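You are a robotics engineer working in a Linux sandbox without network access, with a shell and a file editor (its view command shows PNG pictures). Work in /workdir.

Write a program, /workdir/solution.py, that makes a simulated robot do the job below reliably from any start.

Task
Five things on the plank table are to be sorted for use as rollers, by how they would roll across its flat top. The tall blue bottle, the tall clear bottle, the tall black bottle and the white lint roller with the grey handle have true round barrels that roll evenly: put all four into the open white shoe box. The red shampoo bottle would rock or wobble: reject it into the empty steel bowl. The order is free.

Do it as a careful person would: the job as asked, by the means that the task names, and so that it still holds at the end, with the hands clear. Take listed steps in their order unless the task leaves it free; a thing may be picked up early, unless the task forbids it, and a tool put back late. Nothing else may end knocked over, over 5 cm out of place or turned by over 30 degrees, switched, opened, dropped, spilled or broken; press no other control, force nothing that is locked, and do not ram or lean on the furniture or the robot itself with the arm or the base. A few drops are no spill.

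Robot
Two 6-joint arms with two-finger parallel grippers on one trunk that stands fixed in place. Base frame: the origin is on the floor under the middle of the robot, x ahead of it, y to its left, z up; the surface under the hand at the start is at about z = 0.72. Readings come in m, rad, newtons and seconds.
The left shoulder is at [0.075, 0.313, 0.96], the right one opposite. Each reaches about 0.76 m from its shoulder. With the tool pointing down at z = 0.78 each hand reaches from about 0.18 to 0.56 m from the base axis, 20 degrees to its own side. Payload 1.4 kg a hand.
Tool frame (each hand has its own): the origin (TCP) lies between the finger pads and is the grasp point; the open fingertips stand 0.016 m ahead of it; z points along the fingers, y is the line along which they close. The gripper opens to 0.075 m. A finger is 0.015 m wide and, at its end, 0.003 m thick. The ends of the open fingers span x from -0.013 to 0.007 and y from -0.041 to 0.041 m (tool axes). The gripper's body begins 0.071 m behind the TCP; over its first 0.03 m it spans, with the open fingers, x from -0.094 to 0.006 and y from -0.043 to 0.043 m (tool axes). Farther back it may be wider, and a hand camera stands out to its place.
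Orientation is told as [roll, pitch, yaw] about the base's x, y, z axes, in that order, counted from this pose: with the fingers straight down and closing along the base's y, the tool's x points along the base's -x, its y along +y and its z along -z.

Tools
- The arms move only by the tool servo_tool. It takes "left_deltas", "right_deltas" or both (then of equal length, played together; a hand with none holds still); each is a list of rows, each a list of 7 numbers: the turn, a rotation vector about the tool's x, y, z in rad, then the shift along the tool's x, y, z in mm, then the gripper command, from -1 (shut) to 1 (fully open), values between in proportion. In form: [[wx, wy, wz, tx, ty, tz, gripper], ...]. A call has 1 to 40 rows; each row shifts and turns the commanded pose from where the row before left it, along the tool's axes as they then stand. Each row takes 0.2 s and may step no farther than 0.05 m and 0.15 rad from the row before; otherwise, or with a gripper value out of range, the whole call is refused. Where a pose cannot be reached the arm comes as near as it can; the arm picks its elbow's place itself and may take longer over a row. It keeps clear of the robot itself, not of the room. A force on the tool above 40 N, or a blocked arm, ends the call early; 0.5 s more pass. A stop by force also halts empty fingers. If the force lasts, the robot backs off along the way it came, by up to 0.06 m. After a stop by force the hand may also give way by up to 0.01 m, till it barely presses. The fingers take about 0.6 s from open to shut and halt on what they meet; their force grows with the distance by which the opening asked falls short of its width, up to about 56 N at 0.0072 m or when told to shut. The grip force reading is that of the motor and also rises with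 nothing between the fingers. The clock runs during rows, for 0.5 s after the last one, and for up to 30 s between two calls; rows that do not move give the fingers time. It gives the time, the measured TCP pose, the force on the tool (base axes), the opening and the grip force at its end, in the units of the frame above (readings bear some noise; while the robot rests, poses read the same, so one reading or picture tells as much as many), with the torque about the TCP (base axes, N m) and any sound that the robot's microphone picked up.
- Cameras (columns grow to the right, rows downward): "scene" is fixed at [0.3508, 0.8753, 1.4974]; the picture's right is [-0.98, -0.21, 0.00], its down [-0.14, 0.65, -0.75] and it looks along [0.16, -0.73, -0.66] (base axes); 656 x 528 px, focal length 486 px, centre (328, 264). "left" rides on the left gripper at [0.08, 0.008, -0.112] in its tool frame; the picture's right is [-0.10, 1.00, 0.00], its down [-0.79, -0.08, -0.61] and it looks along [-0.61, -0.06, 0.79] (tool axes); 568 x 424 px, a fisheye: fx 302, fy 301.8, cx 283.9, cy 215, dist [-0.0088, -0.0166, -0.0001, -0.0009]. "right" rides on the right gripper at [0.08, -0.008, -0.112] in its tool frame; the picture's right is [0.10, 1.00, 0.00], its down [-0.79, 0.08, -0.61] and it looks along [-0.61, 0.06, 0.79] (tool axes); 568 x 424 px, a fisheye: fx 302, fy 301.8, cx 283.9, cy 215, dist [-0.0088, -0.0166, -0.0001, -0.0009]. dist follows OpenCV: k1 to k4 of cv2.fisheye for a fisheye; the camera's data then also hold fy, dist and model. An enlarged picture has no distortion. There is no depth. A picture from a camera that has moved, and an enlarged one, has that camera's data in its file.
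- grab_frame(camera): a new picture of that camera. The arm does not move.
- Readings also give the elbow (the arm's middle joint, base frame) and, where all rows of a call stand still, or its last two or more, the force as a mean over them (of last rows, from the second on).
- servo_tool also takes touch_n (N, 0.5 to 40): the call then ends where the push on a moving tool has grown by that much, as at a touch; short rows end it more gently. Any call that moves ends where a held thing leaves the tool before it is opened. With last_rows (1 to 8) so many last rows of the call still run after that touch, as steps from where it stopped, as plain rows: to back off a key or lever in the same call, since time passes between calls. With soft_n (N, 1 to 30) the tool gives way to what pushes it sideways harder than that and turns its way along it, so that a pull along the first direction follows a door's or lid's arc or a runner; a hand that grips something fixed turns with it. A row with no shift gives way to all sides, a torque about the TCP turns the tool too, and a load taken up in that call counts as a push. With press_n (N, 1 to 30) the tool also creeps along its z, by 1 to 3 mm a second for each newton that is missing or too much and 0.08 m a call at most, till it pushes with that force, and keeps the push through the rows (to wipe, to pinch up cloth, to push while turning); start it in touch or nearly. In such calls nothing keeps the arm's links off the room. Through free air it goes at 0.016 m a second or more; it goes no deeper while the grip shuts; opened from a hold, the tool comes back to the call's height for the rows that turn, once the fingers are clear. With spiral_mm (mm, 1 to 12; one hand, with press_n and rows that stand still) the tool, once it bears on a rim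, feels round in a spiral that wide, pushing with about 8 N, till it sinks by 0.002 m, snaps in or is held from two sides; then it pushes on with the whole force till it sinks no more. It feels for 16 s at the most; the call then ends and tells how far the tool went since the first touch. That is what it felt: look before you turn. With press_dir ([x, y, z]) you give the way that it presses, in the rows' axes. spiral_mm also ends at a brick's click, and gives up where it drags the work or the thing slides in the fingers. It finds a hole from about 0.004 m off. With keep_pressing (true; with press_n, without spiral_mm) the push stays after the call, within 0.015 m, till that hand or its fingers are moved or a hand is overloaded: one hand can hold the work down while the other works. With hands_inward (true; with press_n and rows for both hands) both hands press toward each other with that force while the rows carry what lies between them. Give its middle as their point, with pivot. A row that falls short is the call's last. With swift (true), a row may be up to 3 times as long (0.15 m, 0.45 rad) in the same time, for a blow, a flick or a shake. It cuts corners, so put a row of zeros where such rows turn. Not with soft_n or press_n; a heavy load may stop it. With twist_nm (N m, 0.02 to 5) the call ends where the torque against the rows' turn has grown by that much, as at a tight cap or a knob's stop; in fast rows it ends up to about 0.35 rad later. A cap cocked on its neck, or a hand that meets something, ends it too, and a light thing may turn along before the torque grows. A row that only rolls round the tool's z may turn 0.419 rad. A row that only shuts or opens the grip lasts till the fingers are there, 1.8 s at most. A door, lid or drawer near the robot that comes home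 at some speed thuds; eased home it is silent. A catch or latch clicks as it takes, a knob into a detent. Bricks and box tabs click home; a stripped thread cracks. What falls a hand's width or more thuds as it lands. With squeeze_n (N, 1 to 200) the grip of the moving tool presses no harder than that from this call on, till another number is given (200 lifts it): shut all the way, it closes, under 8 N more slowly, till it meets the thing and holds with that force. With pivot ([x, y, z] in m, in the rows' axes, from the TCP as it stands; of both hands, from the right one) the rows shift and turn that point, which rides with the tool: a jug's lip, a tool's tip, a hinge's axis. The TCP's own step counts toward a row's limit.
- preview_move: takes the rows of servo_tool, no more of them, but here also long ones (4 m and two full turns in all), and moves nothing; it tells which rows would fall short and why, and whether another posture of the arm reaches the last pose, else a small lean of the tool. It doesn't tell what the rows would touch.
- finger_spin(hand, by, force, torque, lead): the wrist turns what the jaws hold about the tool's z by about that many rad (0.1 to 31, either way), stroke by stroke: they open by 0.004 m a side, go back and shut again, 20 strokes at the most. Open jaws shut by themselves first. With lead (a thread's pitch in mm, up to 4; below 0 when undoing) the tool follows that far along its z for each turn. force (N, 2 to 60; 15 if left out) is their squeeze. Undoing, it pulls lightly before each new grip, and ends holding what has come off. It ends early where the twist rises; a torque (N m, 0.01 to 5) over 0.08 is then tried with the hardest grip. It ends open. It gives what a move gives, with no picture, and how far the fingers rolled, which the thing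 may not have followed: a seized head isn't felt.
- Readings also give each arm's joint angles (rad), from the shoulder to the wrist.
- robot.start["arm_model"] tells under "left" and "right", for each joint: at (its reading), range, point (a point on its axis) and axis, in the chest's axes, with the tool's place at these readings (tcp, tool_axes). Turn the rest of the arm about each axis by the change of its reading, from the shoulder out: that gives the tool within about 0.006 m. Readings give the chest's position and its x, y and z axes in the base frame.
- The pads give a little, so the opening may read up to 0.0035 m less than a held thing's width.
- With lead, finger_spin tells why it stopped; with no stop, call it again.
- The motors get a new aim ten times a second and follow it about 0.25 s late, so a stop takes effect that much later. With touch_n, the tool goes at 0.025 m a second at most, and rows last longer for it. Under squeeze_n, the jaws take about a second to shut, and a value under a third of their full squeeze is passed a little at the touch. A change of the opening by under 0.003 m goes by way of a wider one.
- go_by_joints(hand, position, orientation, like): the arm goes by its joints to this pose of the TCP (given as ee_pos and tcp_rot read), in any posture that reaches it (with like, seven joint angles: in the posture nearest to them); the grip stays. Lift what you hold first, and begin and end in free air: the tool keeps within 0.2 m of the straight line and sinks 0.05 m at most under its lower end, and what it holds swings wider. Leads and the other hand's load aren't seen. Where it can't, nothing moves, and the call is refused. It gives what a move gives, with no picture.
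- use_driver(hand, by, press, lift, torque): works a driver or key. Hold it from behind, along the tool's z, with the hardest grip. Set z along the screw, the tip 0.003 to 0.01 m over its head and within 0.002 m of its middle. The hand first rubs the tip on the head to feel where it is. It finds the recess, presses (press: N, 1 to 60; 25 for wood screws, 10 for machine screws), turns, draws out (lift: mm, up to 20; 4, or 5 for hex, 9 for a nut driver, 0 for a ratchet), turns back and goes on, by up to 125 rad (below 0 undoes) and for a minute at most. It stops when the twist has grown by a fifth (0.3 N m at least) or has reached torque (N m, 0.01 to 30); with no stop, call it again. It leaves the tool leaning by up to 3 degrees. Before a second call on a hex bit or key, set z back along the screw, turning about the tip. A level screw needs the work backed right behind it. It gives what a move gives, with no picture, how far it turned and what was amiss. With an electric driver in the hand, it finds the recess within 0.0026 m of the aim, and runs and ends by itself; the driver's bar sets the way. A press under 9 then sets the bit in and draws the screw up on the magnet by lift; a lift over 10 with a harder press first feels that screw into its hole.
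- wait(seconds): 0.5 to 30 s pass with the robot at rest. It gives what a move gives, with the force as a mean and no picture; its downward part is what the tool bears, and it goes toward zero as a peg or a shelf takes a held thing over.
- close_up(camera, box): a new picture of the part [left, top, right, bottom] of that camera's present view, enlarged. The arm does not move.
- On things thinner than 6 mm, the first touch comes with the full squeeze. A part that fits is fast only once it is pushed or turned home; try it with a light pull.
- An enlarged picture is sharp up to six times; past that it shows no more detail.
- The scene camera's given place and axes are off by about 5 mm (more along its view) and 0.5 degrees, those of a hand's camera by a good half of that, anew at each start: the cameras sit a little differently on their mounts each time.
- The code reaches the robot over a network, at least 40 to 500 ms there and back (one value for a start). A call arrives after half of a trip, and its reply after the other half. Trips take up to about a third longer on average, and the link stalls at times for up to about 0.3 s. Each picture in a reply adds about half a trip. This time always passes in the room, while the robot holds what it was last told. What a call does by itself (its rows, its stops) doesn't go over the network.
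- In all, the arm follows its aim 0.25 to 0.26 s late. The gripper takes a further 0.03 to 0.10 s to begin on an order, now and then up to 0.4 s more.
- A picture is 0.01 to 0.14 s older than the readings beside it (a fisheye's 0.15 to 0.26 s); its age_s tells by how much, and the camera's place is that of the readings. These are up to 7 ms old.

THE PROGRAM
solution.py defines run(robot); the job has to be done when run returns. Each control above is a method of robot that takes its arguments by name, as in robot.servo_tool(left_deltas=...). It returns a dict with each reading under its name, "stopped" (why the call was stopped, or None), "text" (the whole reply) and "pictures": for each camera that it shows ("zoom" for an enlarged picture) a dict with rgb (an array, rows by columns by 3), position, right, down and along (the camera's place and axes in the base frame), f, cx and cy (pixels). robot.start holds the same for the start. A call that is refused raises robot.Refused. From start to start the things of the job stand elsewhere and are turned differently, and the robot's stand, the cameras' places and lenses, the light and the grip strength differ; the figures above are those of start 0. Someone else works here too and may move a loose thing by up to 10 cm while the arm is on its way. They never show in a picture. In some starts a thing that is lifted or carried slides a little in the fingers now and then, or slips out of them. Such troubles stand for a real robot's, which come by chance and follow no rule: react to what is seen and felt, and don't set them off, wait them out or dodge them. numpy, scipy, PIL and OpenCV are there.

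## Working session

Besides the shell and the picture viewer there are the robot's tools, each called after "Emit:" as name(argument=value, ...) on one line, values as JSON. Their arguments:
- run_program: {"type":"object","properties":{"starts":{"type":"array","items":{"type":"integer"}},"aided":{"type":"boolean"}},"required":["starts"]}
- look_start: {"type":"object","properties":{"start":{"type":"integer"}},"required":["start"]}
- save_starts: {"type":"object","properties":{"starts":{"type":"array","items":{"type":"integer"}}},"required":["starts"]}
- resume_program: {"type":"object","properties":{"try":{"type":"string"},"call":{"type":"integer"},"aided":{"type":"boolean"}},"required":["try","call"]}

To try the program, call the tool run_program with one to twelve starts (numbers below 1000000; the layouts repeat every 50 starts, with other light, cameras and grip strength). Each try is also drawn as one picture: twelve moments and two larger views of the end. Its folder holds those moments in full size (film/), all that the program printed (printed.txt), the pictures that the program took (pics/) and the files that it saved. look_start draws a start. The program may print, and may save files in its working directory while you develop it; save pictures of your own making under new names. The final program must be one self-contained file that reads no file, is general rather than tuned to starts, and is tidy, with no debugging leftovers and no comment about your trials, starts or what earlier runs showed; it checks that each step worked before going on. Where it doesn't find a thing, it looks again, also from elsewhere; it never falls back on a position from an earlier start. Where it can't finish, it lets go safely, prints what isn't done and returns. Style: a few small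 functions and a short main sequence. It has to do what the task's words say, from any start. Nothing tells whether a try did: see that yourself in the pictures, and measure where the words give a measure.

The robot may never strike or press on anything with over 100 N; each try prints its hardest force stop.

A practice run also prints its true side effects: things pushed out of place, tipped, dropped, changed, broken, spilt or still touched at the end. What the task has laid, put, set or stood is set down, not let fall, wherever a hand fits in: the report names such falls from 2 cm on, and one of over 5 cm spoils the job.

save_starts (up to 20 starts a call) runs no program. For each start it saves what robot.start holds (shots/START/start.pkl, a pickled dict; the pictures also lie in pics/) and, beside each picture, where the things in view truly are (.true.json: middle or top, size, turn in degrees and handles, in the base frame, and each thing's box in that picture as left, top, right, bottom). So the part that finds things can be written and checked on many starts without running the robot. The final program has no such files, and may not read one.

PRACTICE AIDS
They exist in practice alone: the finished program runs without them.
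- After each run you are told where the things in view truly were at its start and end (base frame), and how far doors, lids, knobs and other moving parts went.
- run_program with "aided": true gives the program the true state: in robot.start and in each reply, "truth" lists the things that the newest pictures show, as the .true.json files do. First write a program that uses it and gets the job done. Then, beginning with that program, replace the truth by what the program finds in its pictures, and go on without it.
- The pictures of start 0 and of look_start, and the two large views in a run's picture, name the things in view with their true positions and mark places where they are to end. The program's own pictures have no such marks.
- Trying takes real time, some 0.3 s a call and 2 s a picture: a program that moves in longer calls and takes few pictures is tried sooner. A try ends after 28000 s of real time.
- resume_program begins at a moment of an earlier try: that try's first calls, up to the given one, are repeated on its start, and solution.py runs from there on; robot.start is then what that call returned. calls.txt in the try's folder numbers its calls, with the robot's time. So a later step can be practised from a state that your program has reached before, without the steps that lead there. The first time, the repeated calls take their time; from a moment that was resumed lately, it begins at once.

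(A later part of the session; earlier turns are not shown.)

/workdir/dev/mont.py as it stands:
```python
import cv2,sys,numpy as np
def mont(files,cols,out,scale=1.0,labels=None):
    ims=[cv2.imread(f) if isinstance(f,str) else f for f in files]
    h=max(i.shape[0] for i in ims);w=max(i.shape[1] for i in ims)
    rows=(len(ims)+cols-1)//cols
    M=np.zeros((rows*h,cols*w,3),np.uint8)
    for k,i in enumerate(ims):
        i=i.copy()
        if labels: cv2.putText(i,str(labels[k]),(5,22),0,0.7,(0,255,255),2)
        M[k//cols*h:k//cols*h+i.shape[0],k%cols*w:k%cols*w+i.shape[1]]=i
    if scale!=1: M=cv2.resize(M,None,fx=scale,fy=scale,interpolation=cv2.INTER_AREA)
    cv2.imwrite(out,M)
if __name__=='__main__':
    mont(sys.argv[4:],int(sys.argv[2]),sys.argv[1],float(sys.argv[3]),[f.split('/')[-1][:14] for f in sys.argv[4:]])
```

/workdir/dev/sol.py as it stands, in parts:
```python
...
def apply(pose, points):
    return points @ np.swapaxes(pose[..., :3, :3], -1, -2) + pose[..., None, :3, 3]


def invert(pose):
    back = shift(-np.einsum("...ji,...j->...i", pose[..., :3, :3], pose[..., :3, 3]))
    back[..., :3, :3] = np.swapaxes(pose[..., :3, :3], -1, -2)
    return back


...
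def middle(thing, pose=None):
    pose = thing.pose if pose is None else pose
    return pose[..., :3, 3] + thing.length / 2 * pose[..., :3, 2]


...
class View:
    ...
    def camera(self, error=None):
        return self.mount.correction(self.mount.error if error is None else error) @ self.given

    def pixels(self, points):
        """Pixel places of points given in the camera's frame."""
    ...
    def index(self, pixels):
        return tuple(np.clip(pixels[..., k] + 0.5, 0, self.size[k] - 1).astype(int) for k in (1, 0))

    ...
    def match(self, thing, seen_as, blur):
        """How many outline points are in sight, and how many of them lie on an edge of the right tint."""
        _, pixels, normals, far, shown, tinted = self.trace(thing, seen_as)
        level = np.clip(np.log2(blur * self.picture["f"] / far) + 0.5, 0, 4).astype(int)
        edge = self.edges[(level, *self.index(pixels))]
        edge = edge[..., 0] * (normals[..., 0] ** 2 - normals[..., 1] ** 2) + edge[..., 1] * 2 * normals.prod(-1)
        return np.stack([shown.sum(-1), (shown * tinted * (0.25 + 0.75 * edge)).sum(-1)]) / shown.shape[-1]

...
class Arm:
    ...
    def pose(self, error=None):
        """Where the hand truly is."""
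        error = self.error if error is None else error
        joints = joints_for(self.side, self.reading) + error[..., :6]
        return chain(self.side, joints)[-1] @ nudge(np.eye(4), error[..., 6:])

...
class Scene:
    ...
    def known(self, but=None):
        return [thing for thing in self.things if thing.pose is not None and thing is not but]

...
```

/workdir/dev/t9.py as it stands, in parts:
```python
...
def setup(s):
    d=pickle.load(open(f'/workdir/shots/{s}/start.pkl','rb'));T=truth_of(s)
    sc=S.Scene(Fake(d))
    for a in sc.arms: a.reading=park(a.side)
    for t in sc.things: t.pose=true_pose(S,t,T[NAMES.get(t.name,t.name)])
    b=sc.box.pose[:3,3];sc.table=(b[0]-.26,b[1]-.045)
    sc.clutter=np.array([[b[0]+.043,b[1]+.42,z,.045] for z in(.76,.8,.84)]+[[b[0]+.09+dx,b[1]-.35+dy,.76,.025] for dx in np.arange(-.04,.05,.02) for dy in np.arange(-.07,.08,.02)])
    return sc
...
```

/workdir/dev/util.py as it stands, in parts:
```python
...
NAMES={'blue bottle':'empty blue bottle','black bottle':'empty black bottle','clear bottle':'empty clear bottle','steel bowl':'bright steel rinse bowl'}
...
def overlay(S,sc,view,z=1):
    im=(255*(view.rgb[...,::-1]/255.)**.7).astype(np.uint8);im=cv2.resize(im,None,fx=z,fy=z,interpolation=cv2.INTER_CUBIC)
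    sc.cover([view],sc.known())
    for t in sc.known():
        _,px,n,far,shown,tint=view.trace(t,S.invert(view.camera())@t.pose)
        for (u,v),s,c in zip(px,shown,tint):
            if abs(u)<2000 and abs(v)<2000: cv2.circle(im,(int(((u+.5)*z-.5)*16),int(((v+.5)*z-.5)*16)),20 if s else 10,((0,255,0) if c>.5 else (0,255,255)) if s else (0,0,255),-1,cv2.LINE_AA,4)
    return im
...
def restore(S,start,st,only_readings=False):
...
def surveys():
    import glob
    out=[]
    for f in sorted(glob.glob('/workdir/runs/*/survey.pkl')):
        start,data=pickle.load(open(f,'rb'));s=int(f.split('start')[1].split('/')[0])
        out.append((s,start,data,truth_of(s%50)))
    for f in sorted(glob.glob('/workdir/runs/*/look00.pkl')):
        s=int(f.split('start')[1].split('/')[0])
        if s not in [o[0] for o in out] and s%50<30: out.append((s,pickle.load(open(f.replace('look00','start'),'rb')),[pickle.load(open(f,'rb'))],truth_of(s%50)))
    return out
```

```bash
cd /workdir/runs; head -34 010_start11/dev.txt | cut -c1-190; echo; head -42 010_start2/dev.txt | cut -c1-190
```

```text
  6.6 L00 survey 24s blu -3,-2,1 2.5/93|red -2,-1,1 3.0/82|ste -2,-1,0 3.0/95|sho -2,-2,0 1.5/81|bla -3,-1,1 2.0/79|lin -3,-1,0 1.8/76|cle -4,-2,1 1.8/76
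  6.6 MOVE red shampoo bottle right merit 24 h 0.138 gamma 55 
 35.2 L01 take 3s blu -5,-2,1 2.5/92|red -4,-1,1 2.9/81|ste -2,-1,0 2.0/92|sho -3,-2,0 1.5/83|bla -4,-2,1 1.8/81|lin -5,-2,0 1.8/74|cle -5,-2,1 1.6/78
 43.7 L02 reach_ 2s blu -5,-2,1 2.5/93|red -4,-1,1 2.6/79|ste -2,-1,0 1.4/93|sho -4,-2,0 1.4/83|bla -4,-2,1 1.7/78|lin -6,-2,0 1.8/74|cle -5,-2,1 1.5/77
 49.4 L03 reach_ 2s blu -5,-2,1 2.5/93|red -4,-1,1 2.5/79|ste -2,-1,0 1.4/92|sho -4,-2,0 1.3/83|bla -4,-2,1 1.7/80|lin -6,-1,0 1.8/74|cle -5,-1,1 1.5/77
 49.4 GRASP off [-0.5  2.  -1.4] rot 3
 54.6 L04 put 2s blu -5,-2,1 2.5/93|red -4,-1,1 2.2/83|ste -2,-1,0 1.8/93|sho -4,-2,0 1.3/83|bla -4,-1,1 1.6/82|lin -5,-1,0 1.8/75|cle -5,-1,1 1.6/77
 62.7 L05 put 2s blu -6,-2,1 1.5/94|red -1,-2,1 2.4/76|ste -2,-2,0 1.9/80|sho -5,-2,0 1.3/84|bla -5,-1,1 1.3/79|lin -7,-2,0 1.5/78|cle -6,-1,1 1.2/76
 69.5 L06 set_do 2s blu -7,-1,1 1.5/94|red -3,-1,2 2.3/76|ste -2,-2,0 1.9/80|sho -5,-1,0 1.3/84|bla -5,-1,1 1.3/80|lin -7,-2,0 1.5/76|cle -6,-1,1 1.2/76
 76.6 RELEASE red shampoo bottle at [ 520. -400.  725.] tilt 1.1 w 0.0282
 83.4 L07 survey 2s blu -6,-1,1 2.5/93|red -2,-2,0 2.5/64|ste -2,-1,0 2.6/87|sho -5,-1,0 1.6/83|bla -5,-1,1 2.3/86|lin -7,-2,0 1.9/75|cle -6,-1,1 1.8/76
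 83.4 MOVE clear bottle right merit 15 h 0.187 gamma 10 
 94.0 L08 take 2s blu -7,-1,1 2.1/91|red -3,-2,0 0.7/84|ste -2,-2,0 0.8/75|sho -5,-2,0 1.3/83|bla -6,-1,1 1.2/78|lin -7,-2,0 1.6/77|cle -7,-1,1 1.5/80
102.1 L09 reach_ 2s blu -5,-1,1 1.9/88|red -2,-2,0 0.7/86|ste -2,-1,0 0.8/75|sho -4,-1,0 1.4/77|bla -6,-1,1 1.1/73|lin -7,-2,0 1.5/76|cle -6,-1,1 1.5/80
107.5 L10 reach_ 2s blu -5,-1,1 1.9/88|red -3,-2,0 0.7/83|ste -1,-1,0 0.8/74|sho -4,-1,0 1.4/75|bla -6,-1,1 1.1/76|lin -6,-1,0 1.5/76|cle -5,-1,1 1.5/81
107.5 GRASP off [-1.2 -0.7 -3. ] rot 8
112.3 L11 put 2s blu -5,-1,1 1.9/92|red -3,-2,0 0.7/83|ste -1,-1,0 1.1/78|sho -4,-1,0 1.3/84|bla -5,-1,1 1.3/79|lin -6,-1,0 1.5/76|cle -4,-1,1 1.5/69
123.4 L12 put 2s blu -5,-1,1 1.5/95|red -3,-2,0 1.5/75|ste -1,-1,0 1.6/80|sho -4,-1,0 1.1/81|bla -5,-1,1 1.1/85|lin -6,-1,0 1.5/76|cle -2,-2,2 1.6/58
134.5 L13 set_do 2s blu -6,-1,1 1.5/94|red -3,-2,0 1.5/75|ste -1,0,0 1.6/82|sho -4,-1,0 1.3/79|bla -5,-1,1 1.0/86|lin -6,-1,0 1.5/77|cle -3,-2,16 1.4/48
144.5 SETBACK the clear bottle doesn't come down
146.8 L14 put 2s blu -6,-1,1 1.5/94|red -3,-2,0 1.5/76|ste -1,0,0 1.6/81|sho -4,-1,0 1.2/80|bla -4,-1,1 1.1/85|lin -6,-1,0 1.5/77|cle -3,-1,17 1.7/44
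150.8 L15 put 2s blu -6,-1,1 1.5/94|red -3,-2,0 1.5/76|ste -1,0,0 1.6/82|sho -4,-1,0 1.1/81|bla -5,-1,1 1.1/86|lin -6,-1,0 1.5/77|cle -4,0,13 1.6/52
161.2 L16 set_do 2s blu -6,-1,1 1.5/94|red -3,-2,0 1.5/75|ste -1,0,0 1.6/82|sho -4,-1,0 1.3/79|bla -5,-1,1 1.0/82|lin -6,-1,0 1.5/76|cle -4,-3,18 1.4/55
171.5 SETBACK the clear bottle doesn't come down
173.8 L17 put 2s blu -6,-1,1 1.5/95|red -3,-2,0 1.5/77|ste -1,0,0 1.6/82|sho -4,-1,0 1.3/79|bla -5,-1,1 1.0/85|lin -6,-1,0 1.5/76|cle -3,0,19 1.5/51
178.1 L18 put 2s blu -6,-1,1 1.5/95|red -3,-2,0 1.5/77|ste -1,0,0 1.6/82|sho -4,-1,0 1.1/80|bla -5,-1,1 1.0/85|lin -6,-1,0 1.5/77|cle -2,-2,11 1.6/55
188.9 L19 set_do 2s blu -6,-1,1 1.6/95|red -3,-2,0 1.5/75|ste -1,0,0 1.6/82|sho -4,-1,0 1.3/78|bla -5,-1,1 1.0/85|lin -7,-1,0 1.5/77|cle -4,-3,17 1.4/50
199.0 SETBACK the clear bottle doesn't come down
201.2 L20 put 2s blu -6,-1,1 1.5/94|red -3,-2,0 1.5/78|ste -1,0,0 1.6/81|sho -4,-1,0 1.3/80|bla -4,-1,1 1.1/82|lin -7,-1,0 1.5/77|cle -3,-1,16 1.5/49
205.3 L21 put 2s blu -6,-1,1 1.5/94|red -3,-2,0 1.5/79|ste -1,0,0 1.6/81|sho -4,-1,0 1.2/78|bla -4,-1,1 1.1/84|lin -7,-1,0 1.5/76|cle -3,-1,15 1.6/43
213.3 L22 set_do 2s blu -6,-1,1 1.6/95|red -3,-2,0 1.5/76|ste -1,-1,0 1.6/82|sho -4,-1,0 1.3/80|bla -4,-1,1 1.0/86|lin -7,-1,0 1.5/77|cle -4,-1,14 1.3/49
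222.8 SETBACK the clear bottle doesn't come down
225.1 L23 put 2s blu -6,-1,1 1.5/94|red -3,-2,0 1.5/77|ste -1,-1,0 1.6/81|sho -4,-1,0 1.2/78|bla -5,-1,1 1.1/85|lin -7,-1,0 1.5/76|cle -2,-3,17 1.7/47
236.3 L24 put 2s blu -6,-1,1 2.0/91|red -3,-2,0 0.7/86|ste -1,-1,0 1.1/77|sho -5,-1,0 1.3/85|bla -6,-1,1 1.2/81|lin -7,-1,0 1.6/75|cle 0,-1,12 1.5/42

  6.4 L00 survey 24s blu 0,1,1 2.4/89|red 0,2,1 1.8/90|ste 1,4,0 3.0/95|sho 0,1,0 1.4/78|bla 1,1,1 1.8/88|lin 0,1,0 2.3/75|cle 0,1,1 2.4/80
  6.4 MOVE red shampoo bottle right merit 24 h 0.137 gamma 25 
 36.2 L01 take 2s blu -2,1,1 1.5/92|red 0,2,1 1.4/75|ste 0,3,0 1.9/94|sho -1,1,0 1.5/79|bla -1,3,1 2.0/83|lin -2,2,0 2.0/73|cle -2,1,1 1.6/84
 44.5 L02 reach_ 2s blu -3,1,1 1.5/92|red -1,2,1 1.4/79|ste 0,3,0 1.8/95|sho -2,1,0 1.5/76|bla -1,3,1 1.7/79|lin -2,1,0 2.0/73|cle -2,1,1 1.4/85
 50.2 L03 reach_ 2s blu -3,1,1 1.5/92|red -1,3,1 1.4/79|ste 0,2,0 1.8/95|sho -2,1,0 1.5/75|bla -2,3,1 1.7/77|lin -3,2,0 2.0/73|cle -3,1,1 1.4/84
 50.2 GRASP off [ 2.8 -0.1  3.3] rot 3
 55.6 L04 put 2s blu -3,1,1 1.5/92|red 3,6,-11 1.2/47|ste 0,2,0 1.8/94|sho -1,1,0 1.5/75|bla -2,2,1 1.8/80|lin -3,2,0 2.0/75|cle -3,1,1 1.4/83
 69.2 L05 put 2s blu -4,1,1 1.5/92|red 3,-2,-2 2.3/45|ste -1,0,0 2.0/80|sho -2,0,0 1.1/77|bla -3,2,1 1.2/87|lin -3,1,0 1.9/74|cle -4,1,1 1.4/81
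 77.5 L06 set_do 2s blu -4,0,1 1.5/92|red 0,-6,-2 2.3/44|ste -1,1,0 1.9/75|sho -2,0,0 1.1/78|bla -4,1,1 1.2/85|lin -3,1,0 2.0/73|cle -4,0,1 1.3/82
 84.6 RELEASE red shampoo bottle at [ 584. -398.  723.] tilt 0.6 w 0.027
 92.4 L07 survey 2s blu -4,1,1 2.4/90|red 0,1,0 2.2/60|ste -1,1,0 2.6/89|sho -2,1,0 1.5/80|bla -2,1,1 2.1/86|lin -3,1,0 2.3/75|cle -3,0,1 2.4/79
 92.4 MOVE clear bottle left merit 21 h 0.187 gamma 10 
101.2 L08 take 5s blu -4,1,1 1.7/84|red 0,1,0 2.1/65|ste -1,2,0 2.5/88|sho -2,1,0 1.2/86|bla -2,1,1 1.9/85|lin -3,1,0 1.1/65|cle -3,0,1 2.0/77
112.0 L09 reach_ 5s blu -4,1,1 1.1/84|red 0,1,0 2.1/66|ste -1,2,0 2.5/89|sho -2,1,0 1.2/78|bla -2,1,1 1.7/82|lin -2,1,0 1.1/67|cle -2,0,1 1.7/80
112.0 GRASP off [-2.9 -1.6 -0.9] rot 6
119.7 L10 put 2s blu -4,1,1 1.0/88|red 0,1,0 2.2/66|ste -1,2,0 2.5/88|sho -2,1,0 1.1/82|bla -2,1,1 1.7/84|lin -2,1,0 1.1/69|cle -3,0,0 1.7/73
128.2 L11 put 5s blu -4,1,1 1.5/86|red 0,1,0 1.5/59|ste -1,2,0 1.8/90|sho -2,1,0 1.0/82|bla -2,0,1 1.1/80|lin -2,2,0 1.3/66|cle 1,2,0 1.2/79
142.2 L12 set_do 2s blu -4,1,1 1.4/86|red -1,1,0 1.5/60|ste -1,2,0 1.7/92|sho -3,2,0 1.1/80|bla -2,0,1 1.2/80|lin -3,2,0 1.3/67|cle -1,1,0 1.0/70
149.2 RELEASE clear bottle at [697.  41. 722.] tilt 0.8 w 0.0304
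158.0 L13 survey 5s blu -4,1,1 2.5/89|red 0,1,0 2.2/59|ste -1,2,0 2.5/91|sho -2,1,0 1.6/79|bla -2,1,1 2.3/85|lin -3,1,0 2.3/76|cle -2,1,0 1.2/74
158.0 MOVE black bottle left merit 18 h 0.207 gamma 10 
169.3 L14 take 2s blu -4,1,1 0.9/86|red 0,0,0 2.2/65|ste -1,2,0 2.5/87|sho -2,1,0 1.2/82|bla -3,0,1 1.8/80|lin -3,1,0 1.1/68|cle -2,0,0 1.0/80
177.4 L15 reach_ 2s blu -4,1,1 0.8/83|red -1,0,0 2.2/65|ste -2,1,0 2.5/86|sho -3,1,0 1.1/81|bla -3,0,1 1.6/83|lin -3,1,0 1.3/68|cle -3,1,0 1.0/81
177.4 GRASP off [-0.4  0.6 -0.9] rot 4
182.6 L16 put 2s blu -3,1,1 1.1/87|red -1,0,0 2.2/63|ste -1,1,0 2.5/88|sho -2,0,0 1.0/81|bla -2,0,0 1.6/78|lin -3,1,0 1.2/68|cle -3,1,0 0.9/72
192.9 L17 put 5s blu -4,1,1 1.5/84|red -1,0,0 1.5/57|ste -2,1,0 1.7/92|sho -2,1,0 1.1/81|bla 1,2,-2 1.2/70|lin -4,1,0 1.3/68|cle -3,1,0 0.5/76
206.8 L18 set_do 5s blu -4,1,1 1.5/85|red -1,0,0 1.5/59|ste -2,1,0 1.8/90|sho -2,1,0 1.1/81|bla 0,2,-2 1.1/76|lin -4,2,0 1.3/68|cle -2,1,0 0.9/72
215.8 RELEASE black bottle at [695. 128. 722.] tilt 0.1 w 0.0304
225.1 L19 survey 3s blu -3,1,1 2.5/90|red -1,0,0 2.2/59|ste -2,1,0 2.6/89|sho -2,1,0 1.6/78|bla -1,0,0 1.3/65|lin -4,1,0 2.3/75|cle -2,1,0 1.1/69
225.1 MOVE blue bottle left merit 1 h 0.227 gamma 10 
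232.7 L20 take 5s blu -4,0,1 1.9/85|red -1,0,0 1.5/59|ste -2,1,0 1.9/91|sho -3,1,0 1.3/81|bla -2,0,0 1.1/73|lin -4,1,0 1.3/69|cle -2,1,0 1.0/65
243.4 L21 reach_ 5s blu -4,0,1 1.7/86|red -1,0,0 1.5/60|ste -2,1,0 1.7/92|sho -3,1,0 1.3/81|bla -2,0,0 1.0/73|lin -5,1,0 1.3/68|cle -3,1,0 1.0/69
251.5 L22 reach_ 5s blu -4,0,1 1.7/83|red -1,0,0 1.5/60|ste -2,1,0 1.7/92|sho -3,1,0 1.3/81|bla -3,0,0 1.0/74|lin -4,1,0 1.3/67|cle -3,0,0 1.0/71
251.5 GRASP off [ 0.2 -1.8  0.3] rot 1
259.3 L23 put 5s blu -4,0,1 1.7/84|red -1,0,0 1.5/60|ste -2,1,0 1.7/92|sho -3,1,0 1.2/79|bla -3,0,2 0.9/68|lin -4,1,0 1.3/65|cle -3,0,0 1.0/67
270.4 L24 put 4s blu -2,0,0 1.3/90|red -1,0,0 1.5/59|ste -2,1,0 1.7/92|sho -3,0,0 1.1/79|bla -1,0,-2 0.8/75|lin -5,1,0 1.7/62|cle -3,0,0 0.5/75
270.4 SETBACK the black bottle is not where it was
270.4 L25 put 5s blu -2,1,0 1.3/89|red 5,0,2 1.5/62|ste -2,1,0 1.7/92|sho -2,0,0 1.1/79|bla -1,0,-2 0.8/76|lin -4,1,0 1.7/63|cle -3,0,0 0.5/76
281.7 L26 put 5s blu 0,1,1 1.3/88|red 4,0,2 1.5/63|ste -2,1,0 1.7/92|sho -2,0,0 1.1/80|bla 0,0,-2 0.8/74|lin -4,1,0 1.7/65|cle -3,0,0 0.5/76
294.6 L27 set_do 2s blu 1,0,0 1.1/87|red 4,0,2 1.6/61|ste -2,1,0 1.7/92|sho -3,1,0 1.1/75|bla -2,0,-1 1.1/78|lin -5,1,0 1.7/64|cle -1,0,0 0.7/66
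302.4 RELEASE blue bottle at [727. 211. 723.] tilt 0.6 w 0.0304
310.6 L28 survey 2s blu -4,0,0 1.5/92|red 0,0,0 2.2/60|ste -2,1,0 2.5/90|sho -3,0,0 1.5/77|bla -2,0,-1 1.4/70|lin -5,0,0 2.7/71|cle -1,0,0 1.2/69
```

```bash
cd /workdir/dev; cat > show.py <<'E'
from util import *
import sol as S
# show.py out zoom RUN:N:cam[:thing] ...   cam in s,l,r,h(holder); crop round thing if given
ims=[];z=float(sys.argv[1])
for a in sys.argv[3:]:
    run,n,cams,*th=a.split(':');R='/workdir/runs/'+run
    start=pickle.load(open(R+'/start.pkl','rb'));d=pickle.load(open(R+'/look%02d.pkl'%int(n),'rb'))
    sc=restore(S,start,d['after'])
    for c in cams:
        m=sc.holder if c=='h' else sc.mounts['slr'.index(c)]
        v=S.View(d['pics'][m.name],m);zz=z*(2 if th and m is sc.mounts[0] else 1);im=overlay(S,sc,v,zz)
        if th:
            t=[t for t in sc.things if t.name.startswith(th[0])][0]
            u,w=np.clip(v.pixels(S.apply(S.invert(v.camera()),S.middle(t)[None]))[0],0,v.size)*zz;u,w=int(u),int(w)
            im=cv2.copyMakeBorder(im,230,230,230,230,0)[w:w+460,u:u+460].copy()
        cv2.putText(im,a[4:]+' '+c,(4,14),0,.5,(255,255,0),1);ims.append(im)
mont(ims,int(sys.argv[2]),'m1.png',1)
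E
OMP_NUM_THREADS=1 python3 show.py 2 3 010_start11:11:h:cle 010_start11:12:h:cle 010_start11:13:h:cle 010_start2:3:r:red 010_start2:4:h:red 010_start2:5:h:red
```

```text
(no output)
```

View /workdir/dev/m1.png

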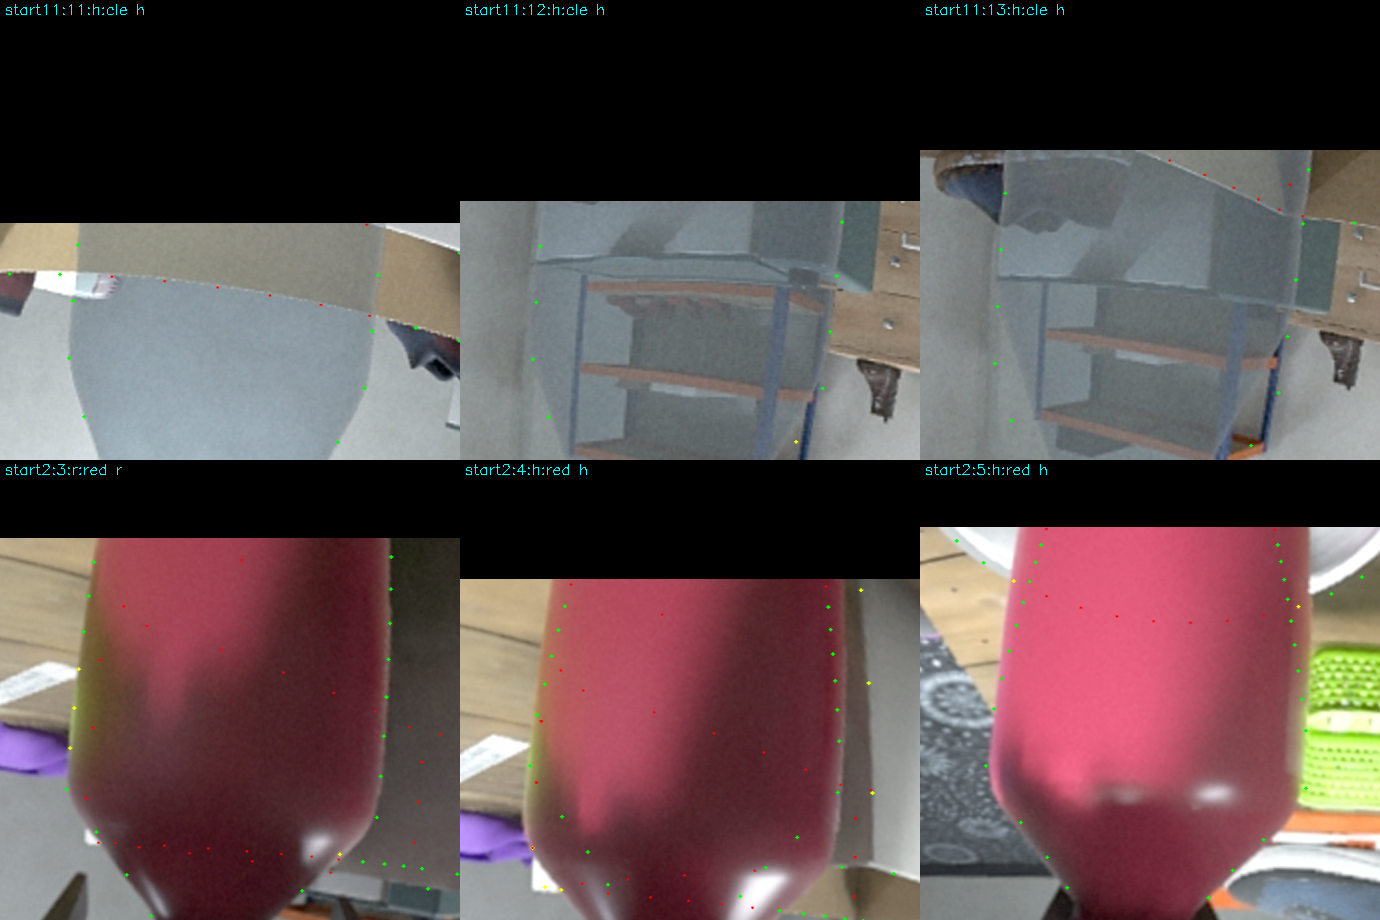

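```bash
cd /workdir/dev; cat > t19.py <<'E'
from util import *
import sol as S,glob
for R in sorted(glob.glob('/workdir/runs/%s*'%sys.argv[1])):
    start=pickle.load(open(R+'/start.pkl','rb'));last=None;print(R[-11:],end='')
    for f in sorted(glob.glob(R+'/look*.pkl'),key=lambda f:int(f.split('look')[1][:-4]))[:60]:
        d=pickle.load(open(f,'rb'))
        if not d['after']['held']: last=None;continue
        sc=restore(S,start,d['after']);t=sc.held;o=d['truth'].get(NAMES.get(t.name,t.name))
        if not o: continue
        g=np.median([S.middle(u)-d['truth'][NAMES.get(u.name,u.name)]['centre'] for u in sc.known(but=t) if NAMES.get(u.name,u.name) in d['truth']],0)
        if last!=t.name: print('\n  ',t.name[:3],f.split('look')[1][:-4],'w%.1f'%(sc.holder.width*1000),end=': ');last=t.name;H0=d['before']['in_hand']
        c=S.apply(S.invert(sc.holder.pose()@H0),(o['centre']+g*[1,1,0])[None])[0]-[0,0,t.length/2]
        print('%d,%d,%d'%tuple((c*1000).round()),end=' ')
    print()
E
OMP_NUM_THREADS=1 python3 t19.py 010; grep -h -B3 -A3 "left the tool" ../runs/010_start27/dev.txt | cut -c1-200 | head -12
```

```text
/010_start0
   cle 04 w30.4: 2,-1,0 3,-5,1 1,-4,-1 
   bla 11 w30.4: 4,-2,2 1,-5,3 2,-5,3 1,-1,2 -13,5,3 
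   red 21 w27.7: -7,0,-4 -9,0,-3 -9,-2,-3 
   blu 29 w30.0: 3,-1,-3 0,-5,-3 1,-5,-3 0,-7,-3 1,-7,-1 
010_start11
   red 04 w28.5: -3,0,-5 -4,-1,-6 -4,-1,-7 
   cle 11 w30.6: 2,0,-3 2,3,0 2,2,-3 1,0,-3 -1,0,-3 1,2,-4 0,1,-4 0,2,-3 1,3,-4 1,2,-4 1,2,-3 1,1,-3 1,2,-4 1,1,-3 2,1,-3 
   cle 30 w30.4: -1,0,-1 -2,3,-1 -2,2,-2 
   bla 38 w30.2: -2,2,-4 -7,1,-3 -18,13,-1 -26,17,-3 -25,17,-1 -25,17,-1 -25,17,-1 -15,6,32 -20,14,5 -19,14,4 
/010_start2
   red 04 w27.0: -3,0,2 -5,0,5 -8,3,4 
   cle 10 w30.4: 1,2,-4 -2,0,-4 0,1,-4 
   bla 16 w30.4: 2,-1,-1 -1,-1,1 3,-3,-1 
   blu 23 w30.4: 1,2,-2 1,1,-1 2,0,-1 2,0,-1 1,0,1 
   lin 34 w50.8: 1,-1,0 2,-2,-1 2,-3,-1 2,-3,-1 2,-3,-1 2,-2,-1 2,-2,-1 1,-3,-1 2,-2,-1 2,-2,0 1,-3,-1 2,-1,-1 3,-1,-1 2,-1,0 3,-1,-2 2,-1,-1 
   lin 54 w50.8: 2,-1,-3 1,2,0 8,2,0 9,2,-1 8,-2,0 8,-1,1 
010_start25
   red 04 w28.1: -7,3,-4 -5,4,-4 -5,4,-5 
   cle 10 w30.6: 3,1,0 5,2,0 4,0,-1 
   bla 16 w30.2: -1,1,0 -3,4,-1 -2,4,-1 -14,-3,0 -10,-1,1 -10,-1,1 -11,-1,1 -11,-1,1 -11,0,1 -11,0,1 
   blu 33 w30.2: -5,1,-1 -2,4,1 -2,3,1 
   lin 49 w29.2: 2,-3,14 2,17,4 2,18,4 
   lin 56 w28.8: -2,18,9 -21,-5,1 -24,-4,6 -24,-5,4 
010_start27
   red 03 w28.4: -3,-2,-3 -1,-1,-5 0,-1,-5 
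   cle 10 w30.4: -1,0,-2 0,0,-1 -1,0,-1 
   bla 16 w30.4: 0,1,-4 1,-2,-4 -1,-1,-5 
   blu 22 w30.4: -1,1,-1 -1,0,-1 1,-2,-3 
   lin 29 w0.0: 44,1,3 
   lin 33 w29.7: -4,1,1 5,3,4 7,2,3 
/010_start8
   red 03 w28.5: -5,-2,-2 -7,-5,-3 -7,-6,-3 
   cle 10 w30.3: 0,6,-2 -4,3,7 0,0,9 -1,2,4 -3,2,5 1,3,7 -1,4,3 -1,3,3 3,3,5 
   bla 23 w30.3: 3,8,-1 5,1,7 4,0,0 6,1,3 3,5,2 4,12,-41 -3,8,10 -3,8,10 -2,7,10 -1,8,-6 6,5,-37 5,5,-38 3,6,-14 
   blu 42 w30.3: 3,3,-4 -1,1,2 0,1,-4 
346.8 L28 reach_ 5s blu -5,-2,0 0.8/92|red -5,-1,0 1.8/56|ste -4,0,0 1.7/95|sho -4,0,0 1.1/87|bla -3,-1,0 1.2/83|lin -5,-1,0 2.3/76|cle -4,0,0 0.8/79
346.8 GRASP off [-1.1  0.8  1.4] rot 4
355.4 L29 put 4s blu -4,-2,0 0.8/92|red -4,-1,0 1.8/56|ste -4,0,0 1.7/94|sho -4,0,0 1.1/86|bla -3,-1,0 1.2/84|lin -6,-4,16 2.3/62|cle -4,0,0 0.8/79
362.5 STOP stopped in row 1 (left hand): the held thing left the tool; the commanded pose is now the measured one
362.5 SETBACK stopped in row 1 (left hand): the held thing left the tool; the commanded pose is now the measured one
362.5 SETBACK the left hand has lost its load
369.0 L30 survey 3s blu -4,-2,0 1.3/87|red -4,-2,0 2.6/61|ste -4,0,0 2.5/93|sho -4,0,0 1.5/85|bla -3,-1,0 1.8/80|lin -4,-1,0 3.0/84|cle -4,0,0 1.4/68
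369.0 MOVE lint roller left merit 23 h 0.175 gamma 10 
```

```bash
cd /workdir/dev; cat > lg.py <<'E'
import sys,re
# lg.py RUN t0 t1 things
keep=sys.argv[4].split(',')
for l in open(f'/workdir/runs/{sys.argv[1]}/dev.txt'):
    l=l.rstrip();t=float(l.split()[0])
    if float(sys.argv[2])<=t<=float(sys.argv[3]):
        m=re.match(r'(\s*\S+ L\d+ \S+) \S+ (.*)',l)
        print(m.group(1)+' '+'|'.join(p for p in m.group(2).split('|') if p[:3] in keep) if m else l[:130])
E
python3 lg.py 010_start0 0 210 sho,bla,cle,red; echo; python3 lg.py 010_start25 165 260 sho,bla,cle; echo; python3 lg.py 010_start8 95 330 sho,bla,cle
```

```text
  7.2 L00 survey red -4,-1,1 2.4/82|sho -1,-3,0 1.6/85|bla -3,-2,1 2.0/88|cle -2,0,1 2.6/84
  7.2 MOVE clear bottle left merit 22 h 0.187 gamma 10
 37.5 L01 take red -4,-2,1 2.1/80|sho -1,-3,0 1.4/85|bla -3,-2,1 2.0/84|cle -3,-2,1 2.1/84
 47.5 L02 reach_ red -4,-2,1 2.1/76|sho -1,-3,0 1.2/84|bla -3,-2,1 1.7/90|cle -3,-1,1 1.5/84
 54.3 L03 reach_ red -4,-2,1 2.2/77|sho -1,-3,0 1.3/83|bla -3,-2,1 1.7/89|cle -3,-1,1 1.6/82
 54.3 GRASP off [ 1.2  0.7 -1.5] rot 3
 61.0 L04 put red -4,-2,1 1.8/81|sho -1,-2,0 1.2/88|bla -3,-2,1 1.7/88|cle 2,-2,1 1.6/55
 75.2 L05 put red -4,-2,1 1.6/82|sho -1,-2,0 1.1/87|bla -3,-2,1 1.7/89|cle 0,1,-2 1.2/34
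 87.5 L06 set_do red -4,-2,1 1.3/89|sho -2,-2,0 1.1/86|bla -3,-2,1 1.5/91|cle 8,0,-17 1.4/30
 92.5 RELEASE clear bottle at [721. 188. 723.] tilt 1.3 w 0.0304
102.9 L07 survey red -4,-2,1 2.6/83|sho -2,-2,0 1.6/85|bla -3,-2,1 2.5/91|cle 0,-4,-1 1.4/90
102.9 MOVE black bottle left merit 18 h 0.207 gamma 10
114.2 L08 take red -5,-2,1 1.8/81|sho -2,-2,0 1.3/87|bla -3,-2,1 2.1/89|cle 0,-4,-1 0.9/92
123.6 L09 reach_ red -4,-2,1 1.6/87|sho -2,-2,0 1.2/88|bla -3,-2,1 1.6/95|cle 0,-4,-1 0.9/92
130.3 L10 reach_ red -4,-2,1 1.6/84|sho -2,-2,0 1.2/88|bla -3,-2,1 1.6/95|cle 0,-4,-1 0.8/92
130.3 GRASP off [ 0.5 -1.6 -0.2] rot 6
136.9 L11 put red -4,-3,1 1.6/88|sho -2,-2,0 1.1/86|bla -2,-2,1 1.7/89|cle 0,-4,-1 0.9/92
148.0 L12 put red -4,-2,1 1.9/81|sho -2,-2,0 1.2/84|bla 16,2,0 1.2/39|cle -1,-4,-1 1.0/90
148.0 SETBACK the black bottle has shifted in the fingers
148.0 L13 put red -4,-2,1 1.9/81|sho -2,-2,0 1.2/82|bla 16,2,0 1.2/37|cle 0,-4,-1 1.0/90
157.8 L14 put red -4,-2,1 1.9/74|sho -2,-3,0 1.2/82|bla 14,-5,-10 2.2/35|cle 0,-4,-1 1.0/92
170.0 L15 set_do red -4,-2,1 2.0/79|sho -4,-2,0 1.3/79|bla 16,-5,-18 1.7/32|cle -3,-3,-1 0.9/88
178.4 RELEASE black bottle at [569. 156. 725.] tilt 1.4 w 0.0304
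186.5 L16 survey red -4,-2,1 2.9/83|sho -18,-2,0 1.6/55|bla ---|cle -12,0,-1 1.7/70
198.4 L17 survey red -2,-1,1 2.6/79|sho 0,0,0 1.9/83|bla ---|cle -2,-1,-1 2.0/88
207.2 REACH left hand out of reach, approached as far as the arm can: row 10 (row 10: joint 4 at its end (1 is at the shoulder); s

165.1 L14 take sho -2,-2,0 1.4/83|bla -3,0,1 1.8/85|cle -111,42,46 1.3/52
176.5 L15 reach_ sho -2,-1,0 1.3/84|bla -3,0,1 1.5/83|cle -106,40,51 1.3/57
176.5 GRASP off [-1.2  0.2  0.9] rot 8
182.0 L16 put sho -2,-1,0 1.2/83|bla 0,2,-3 1.5/63|cle -106,40,52 1.2/59
193.5 L17 put sho -2,-1,0 1.2/83|bla 3,-1,-4 1.2/57|cle -106,38,52 1.0/66
205.3 L18 set_do sho 0,0,0 1.4/81|bla 5,1,-6 1.0/64|cle -119,37,48 1.0/71
217.0 SETBACK the black bottle doesn't come down
218.7 REACH right hand out of reach, approached as far as the arm can: row 5 (row 5: the arm is stretched; short by 0.016 m and 0.
218.7 L19 put sho 0,-1,0 1.4/72|bla 16,5,-15 1.2/56|cle -110,41,40 0.9/66
226.1 L20 put sho 3,0,0 1.3/74|bla 65,30,-4 1.7/38|cle -106,41,38 0.8/65
226.1 SETBACK the black bottle has shifted in the fingers
226.1 L21 put sho 1,0,0 1.3/76|bla 57,25,-5 1.7/31|cle -107,41,37 0.9/64
226.1 SETBACK there is no room for the black bottle
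226.1 L22 put sho 0,0,0 1.3/78|bla 54,22,-3 1.6/32|cle -108,41,37 0.9/62
226.1 SETBACK there is no room for the black bottle
226.1 L23 put sho 0,0,0 1.3/79|bla 46,19,-2 1.5/34|cle -109,41,37 0.9/62
226.1 SETBACK there is no room for the black bottle
226.1 L24 put sho -1,0,0 1.3/79|bla 44,17,0 1.5/35|cle -109,41,37 0.9/62
226.1 SETBACK there is no room for the black bottle
226.1 L25 put sho -1,0,0 1.4/79|bla 47,19,2 1.5/36|cle -109,41,37 0.9/62
226.1 SETBACK there is no room for the black bottle

 98.7 L07 take sho 3,8,0 1.1/79|bla 1,4,1 2.1/77|cle 0,6,1 1.7/82
110.6 L08 reach_ sho 0,10,0 1.0/82|bla -2,6,1 2.0/75|cle -2,8,1 1.4/82
119.8 L09 reach_ sho -1,11,0 1.0/81|bla -3,7,1 2.1/75|cle -4,9,1 1.4/83
119.8 GRASP off [0.3 0.  1.6] rot 11
128.5 L10 put sho -1,11,0 1.0/81|bla -4,8,1 2.0/78|cle -6,9,2 1.6/76
142.0 L11 put sho -3,11,0 0.9/77|bla -3,8,1 1.3/73|cle -2,11,-6 1.2/70
156.9 L12 set_do sho -2,11,0 1.0/70|bla -2,8,1 1.3/77|cle -6,12,-8 1.0/62
156.9 SETBACK the red shampoo bottle is not where it was
167.4 L13 put sho -2,12,0 0.9/74|bla -1,9,1 1.2/77|cle -4,11,-2 1.2/80
172.4 L14 put sho -2,11,0 0.9/76|bla -1,9,1 1.3/73|cle 0,11,-2 1.2/75
186.2 L15 set_do sho -2,11,0 0.9/74|bla -1,9,1 1.3/75|cle -7,11,-7 1.0/73
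186.2 SETBACK the red shampoo bottle is not where it was
196.5 L16 put sho -2,11,0 0.9/77|bla 0,10,1 1.2/76|cle -4,10,-1 1.2/81
201.3 L17 put sho -2,11,0 0.9/77|bla 0,10,1 1.2/74|cle -1,10,0 1.2/81
211.2 L18 set_do sho -2,11,0 0.9/76|bla 0,10,1 1.3/75|cle -5,10,-2 1.1/74
220.3 RELEASE clear bottle at [696. 102. 721.] tilt 0.2 w 0.0303
231.9 L19 survey sho 0,12,0 1.3/80|bla 0,10,1 2.1/75|cle -1,11,0 1.2/73
231.9 MOVE black bottle left merit 14 h 0.207 gamma 10
241.1 L20 take sho -3,11,0 1.1/80|bla -4,6,1 1.8/71|cle -3,12,0 1.1/82
253.1 L21 reach_ sho -4,12,0 1.0/77|bla -5,6,1 1.5/71|cle -4,13,0 1.0/84
262.4 L22 reach_ sho -5,12,0 1.0/78|bla -6,6,1 1.6/71|cle -5,13,0 1.0/83
262.4 GRASP off [ 0.1 -1.6 -0. ] rot 19
271.3 L23 put sho -5,12,0 1.0/79|bla -5,5,3 1.5/59|cle -5,12,0 1.0/76
284.5 L24 put sho -5,12,0 1.0/77|bla -8,10,-9 1.5/59|cle -5,11,0 0.6/86
302.0 L25 set_do sho -5,13,0 0.9/77|bla -11,11,-4 1.2/67|cle -8,11,0 0.9/76
302.0 SETBACK the red shampoo bottle is not where it was
312.8 L26 put sho -6,12,0 0.9/78|bla -5,11,-7 1.6/60|cle -8,11,0 0.6/86
319.8 L27 put sho -5,12,0 1.0/76|bla 11,12,-7 1.4/54|cle -8,11,0 0.6/87
326.4 L28 set_do sho -4,12,0 1.1/78|bla 53,17,30 2.1/28|cle -4,11,0 1.2/80
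326.4 SETBACK the red shampoo bottle is not where it was
```

```bash
cd /workdir/dev; OMP_NUM_THREADS=1 python3 show.py 1 3 010_start0:11:slr 010_start0:12:slr 010_start0:6:slr;  python3 lg.py 010_start25 100 166 sho,bla,cle
```

```text
100.4 L08 take sho -2,-3,0 1.3/83|bla -3,-2,1 1.3/79|cle -3,-1,1 1.7/80
109.2 L09 reach_ sho -2,-2,0 1.3/77|bla -2,-1,1 1.2/77|cle -2,-1,1 1.6/82
109.2 GRASP off [-0.5  1.4 -2.9] rot 9
115.0 L10 put sho -1,-2,0 1.3/83|bla -2,-2,1 1.3/83|cle -2,-1,0 1.5/74
124.3 L11 put sho -1,-2,0 1.2/82|bla -2,-1,1 1.2/87|cle -5,-4,-9 1.3/56
134.9 L12 set_do sho -1,-2,0 1.2/83|bla -2,-1,1 1.3/82|cle -8,-3,-8 1.2/48
143.6 RELEASE clear bottle at [693. -53. 718.] tilt 0.4 w 0.0302
153.3 L13 survey sho -2,-2,0 1.6/82|bla -3,-1,1 2.1/83|cle -106,41,42 1.4/66
153.3 MOVE black bottle right merit 22 h 0.207 gamma 10
165.1 L14 take sho -2,-2,0 1.4/83|bla -3,0,1 1.8/85|cle -111,42,46 1.3/52
```

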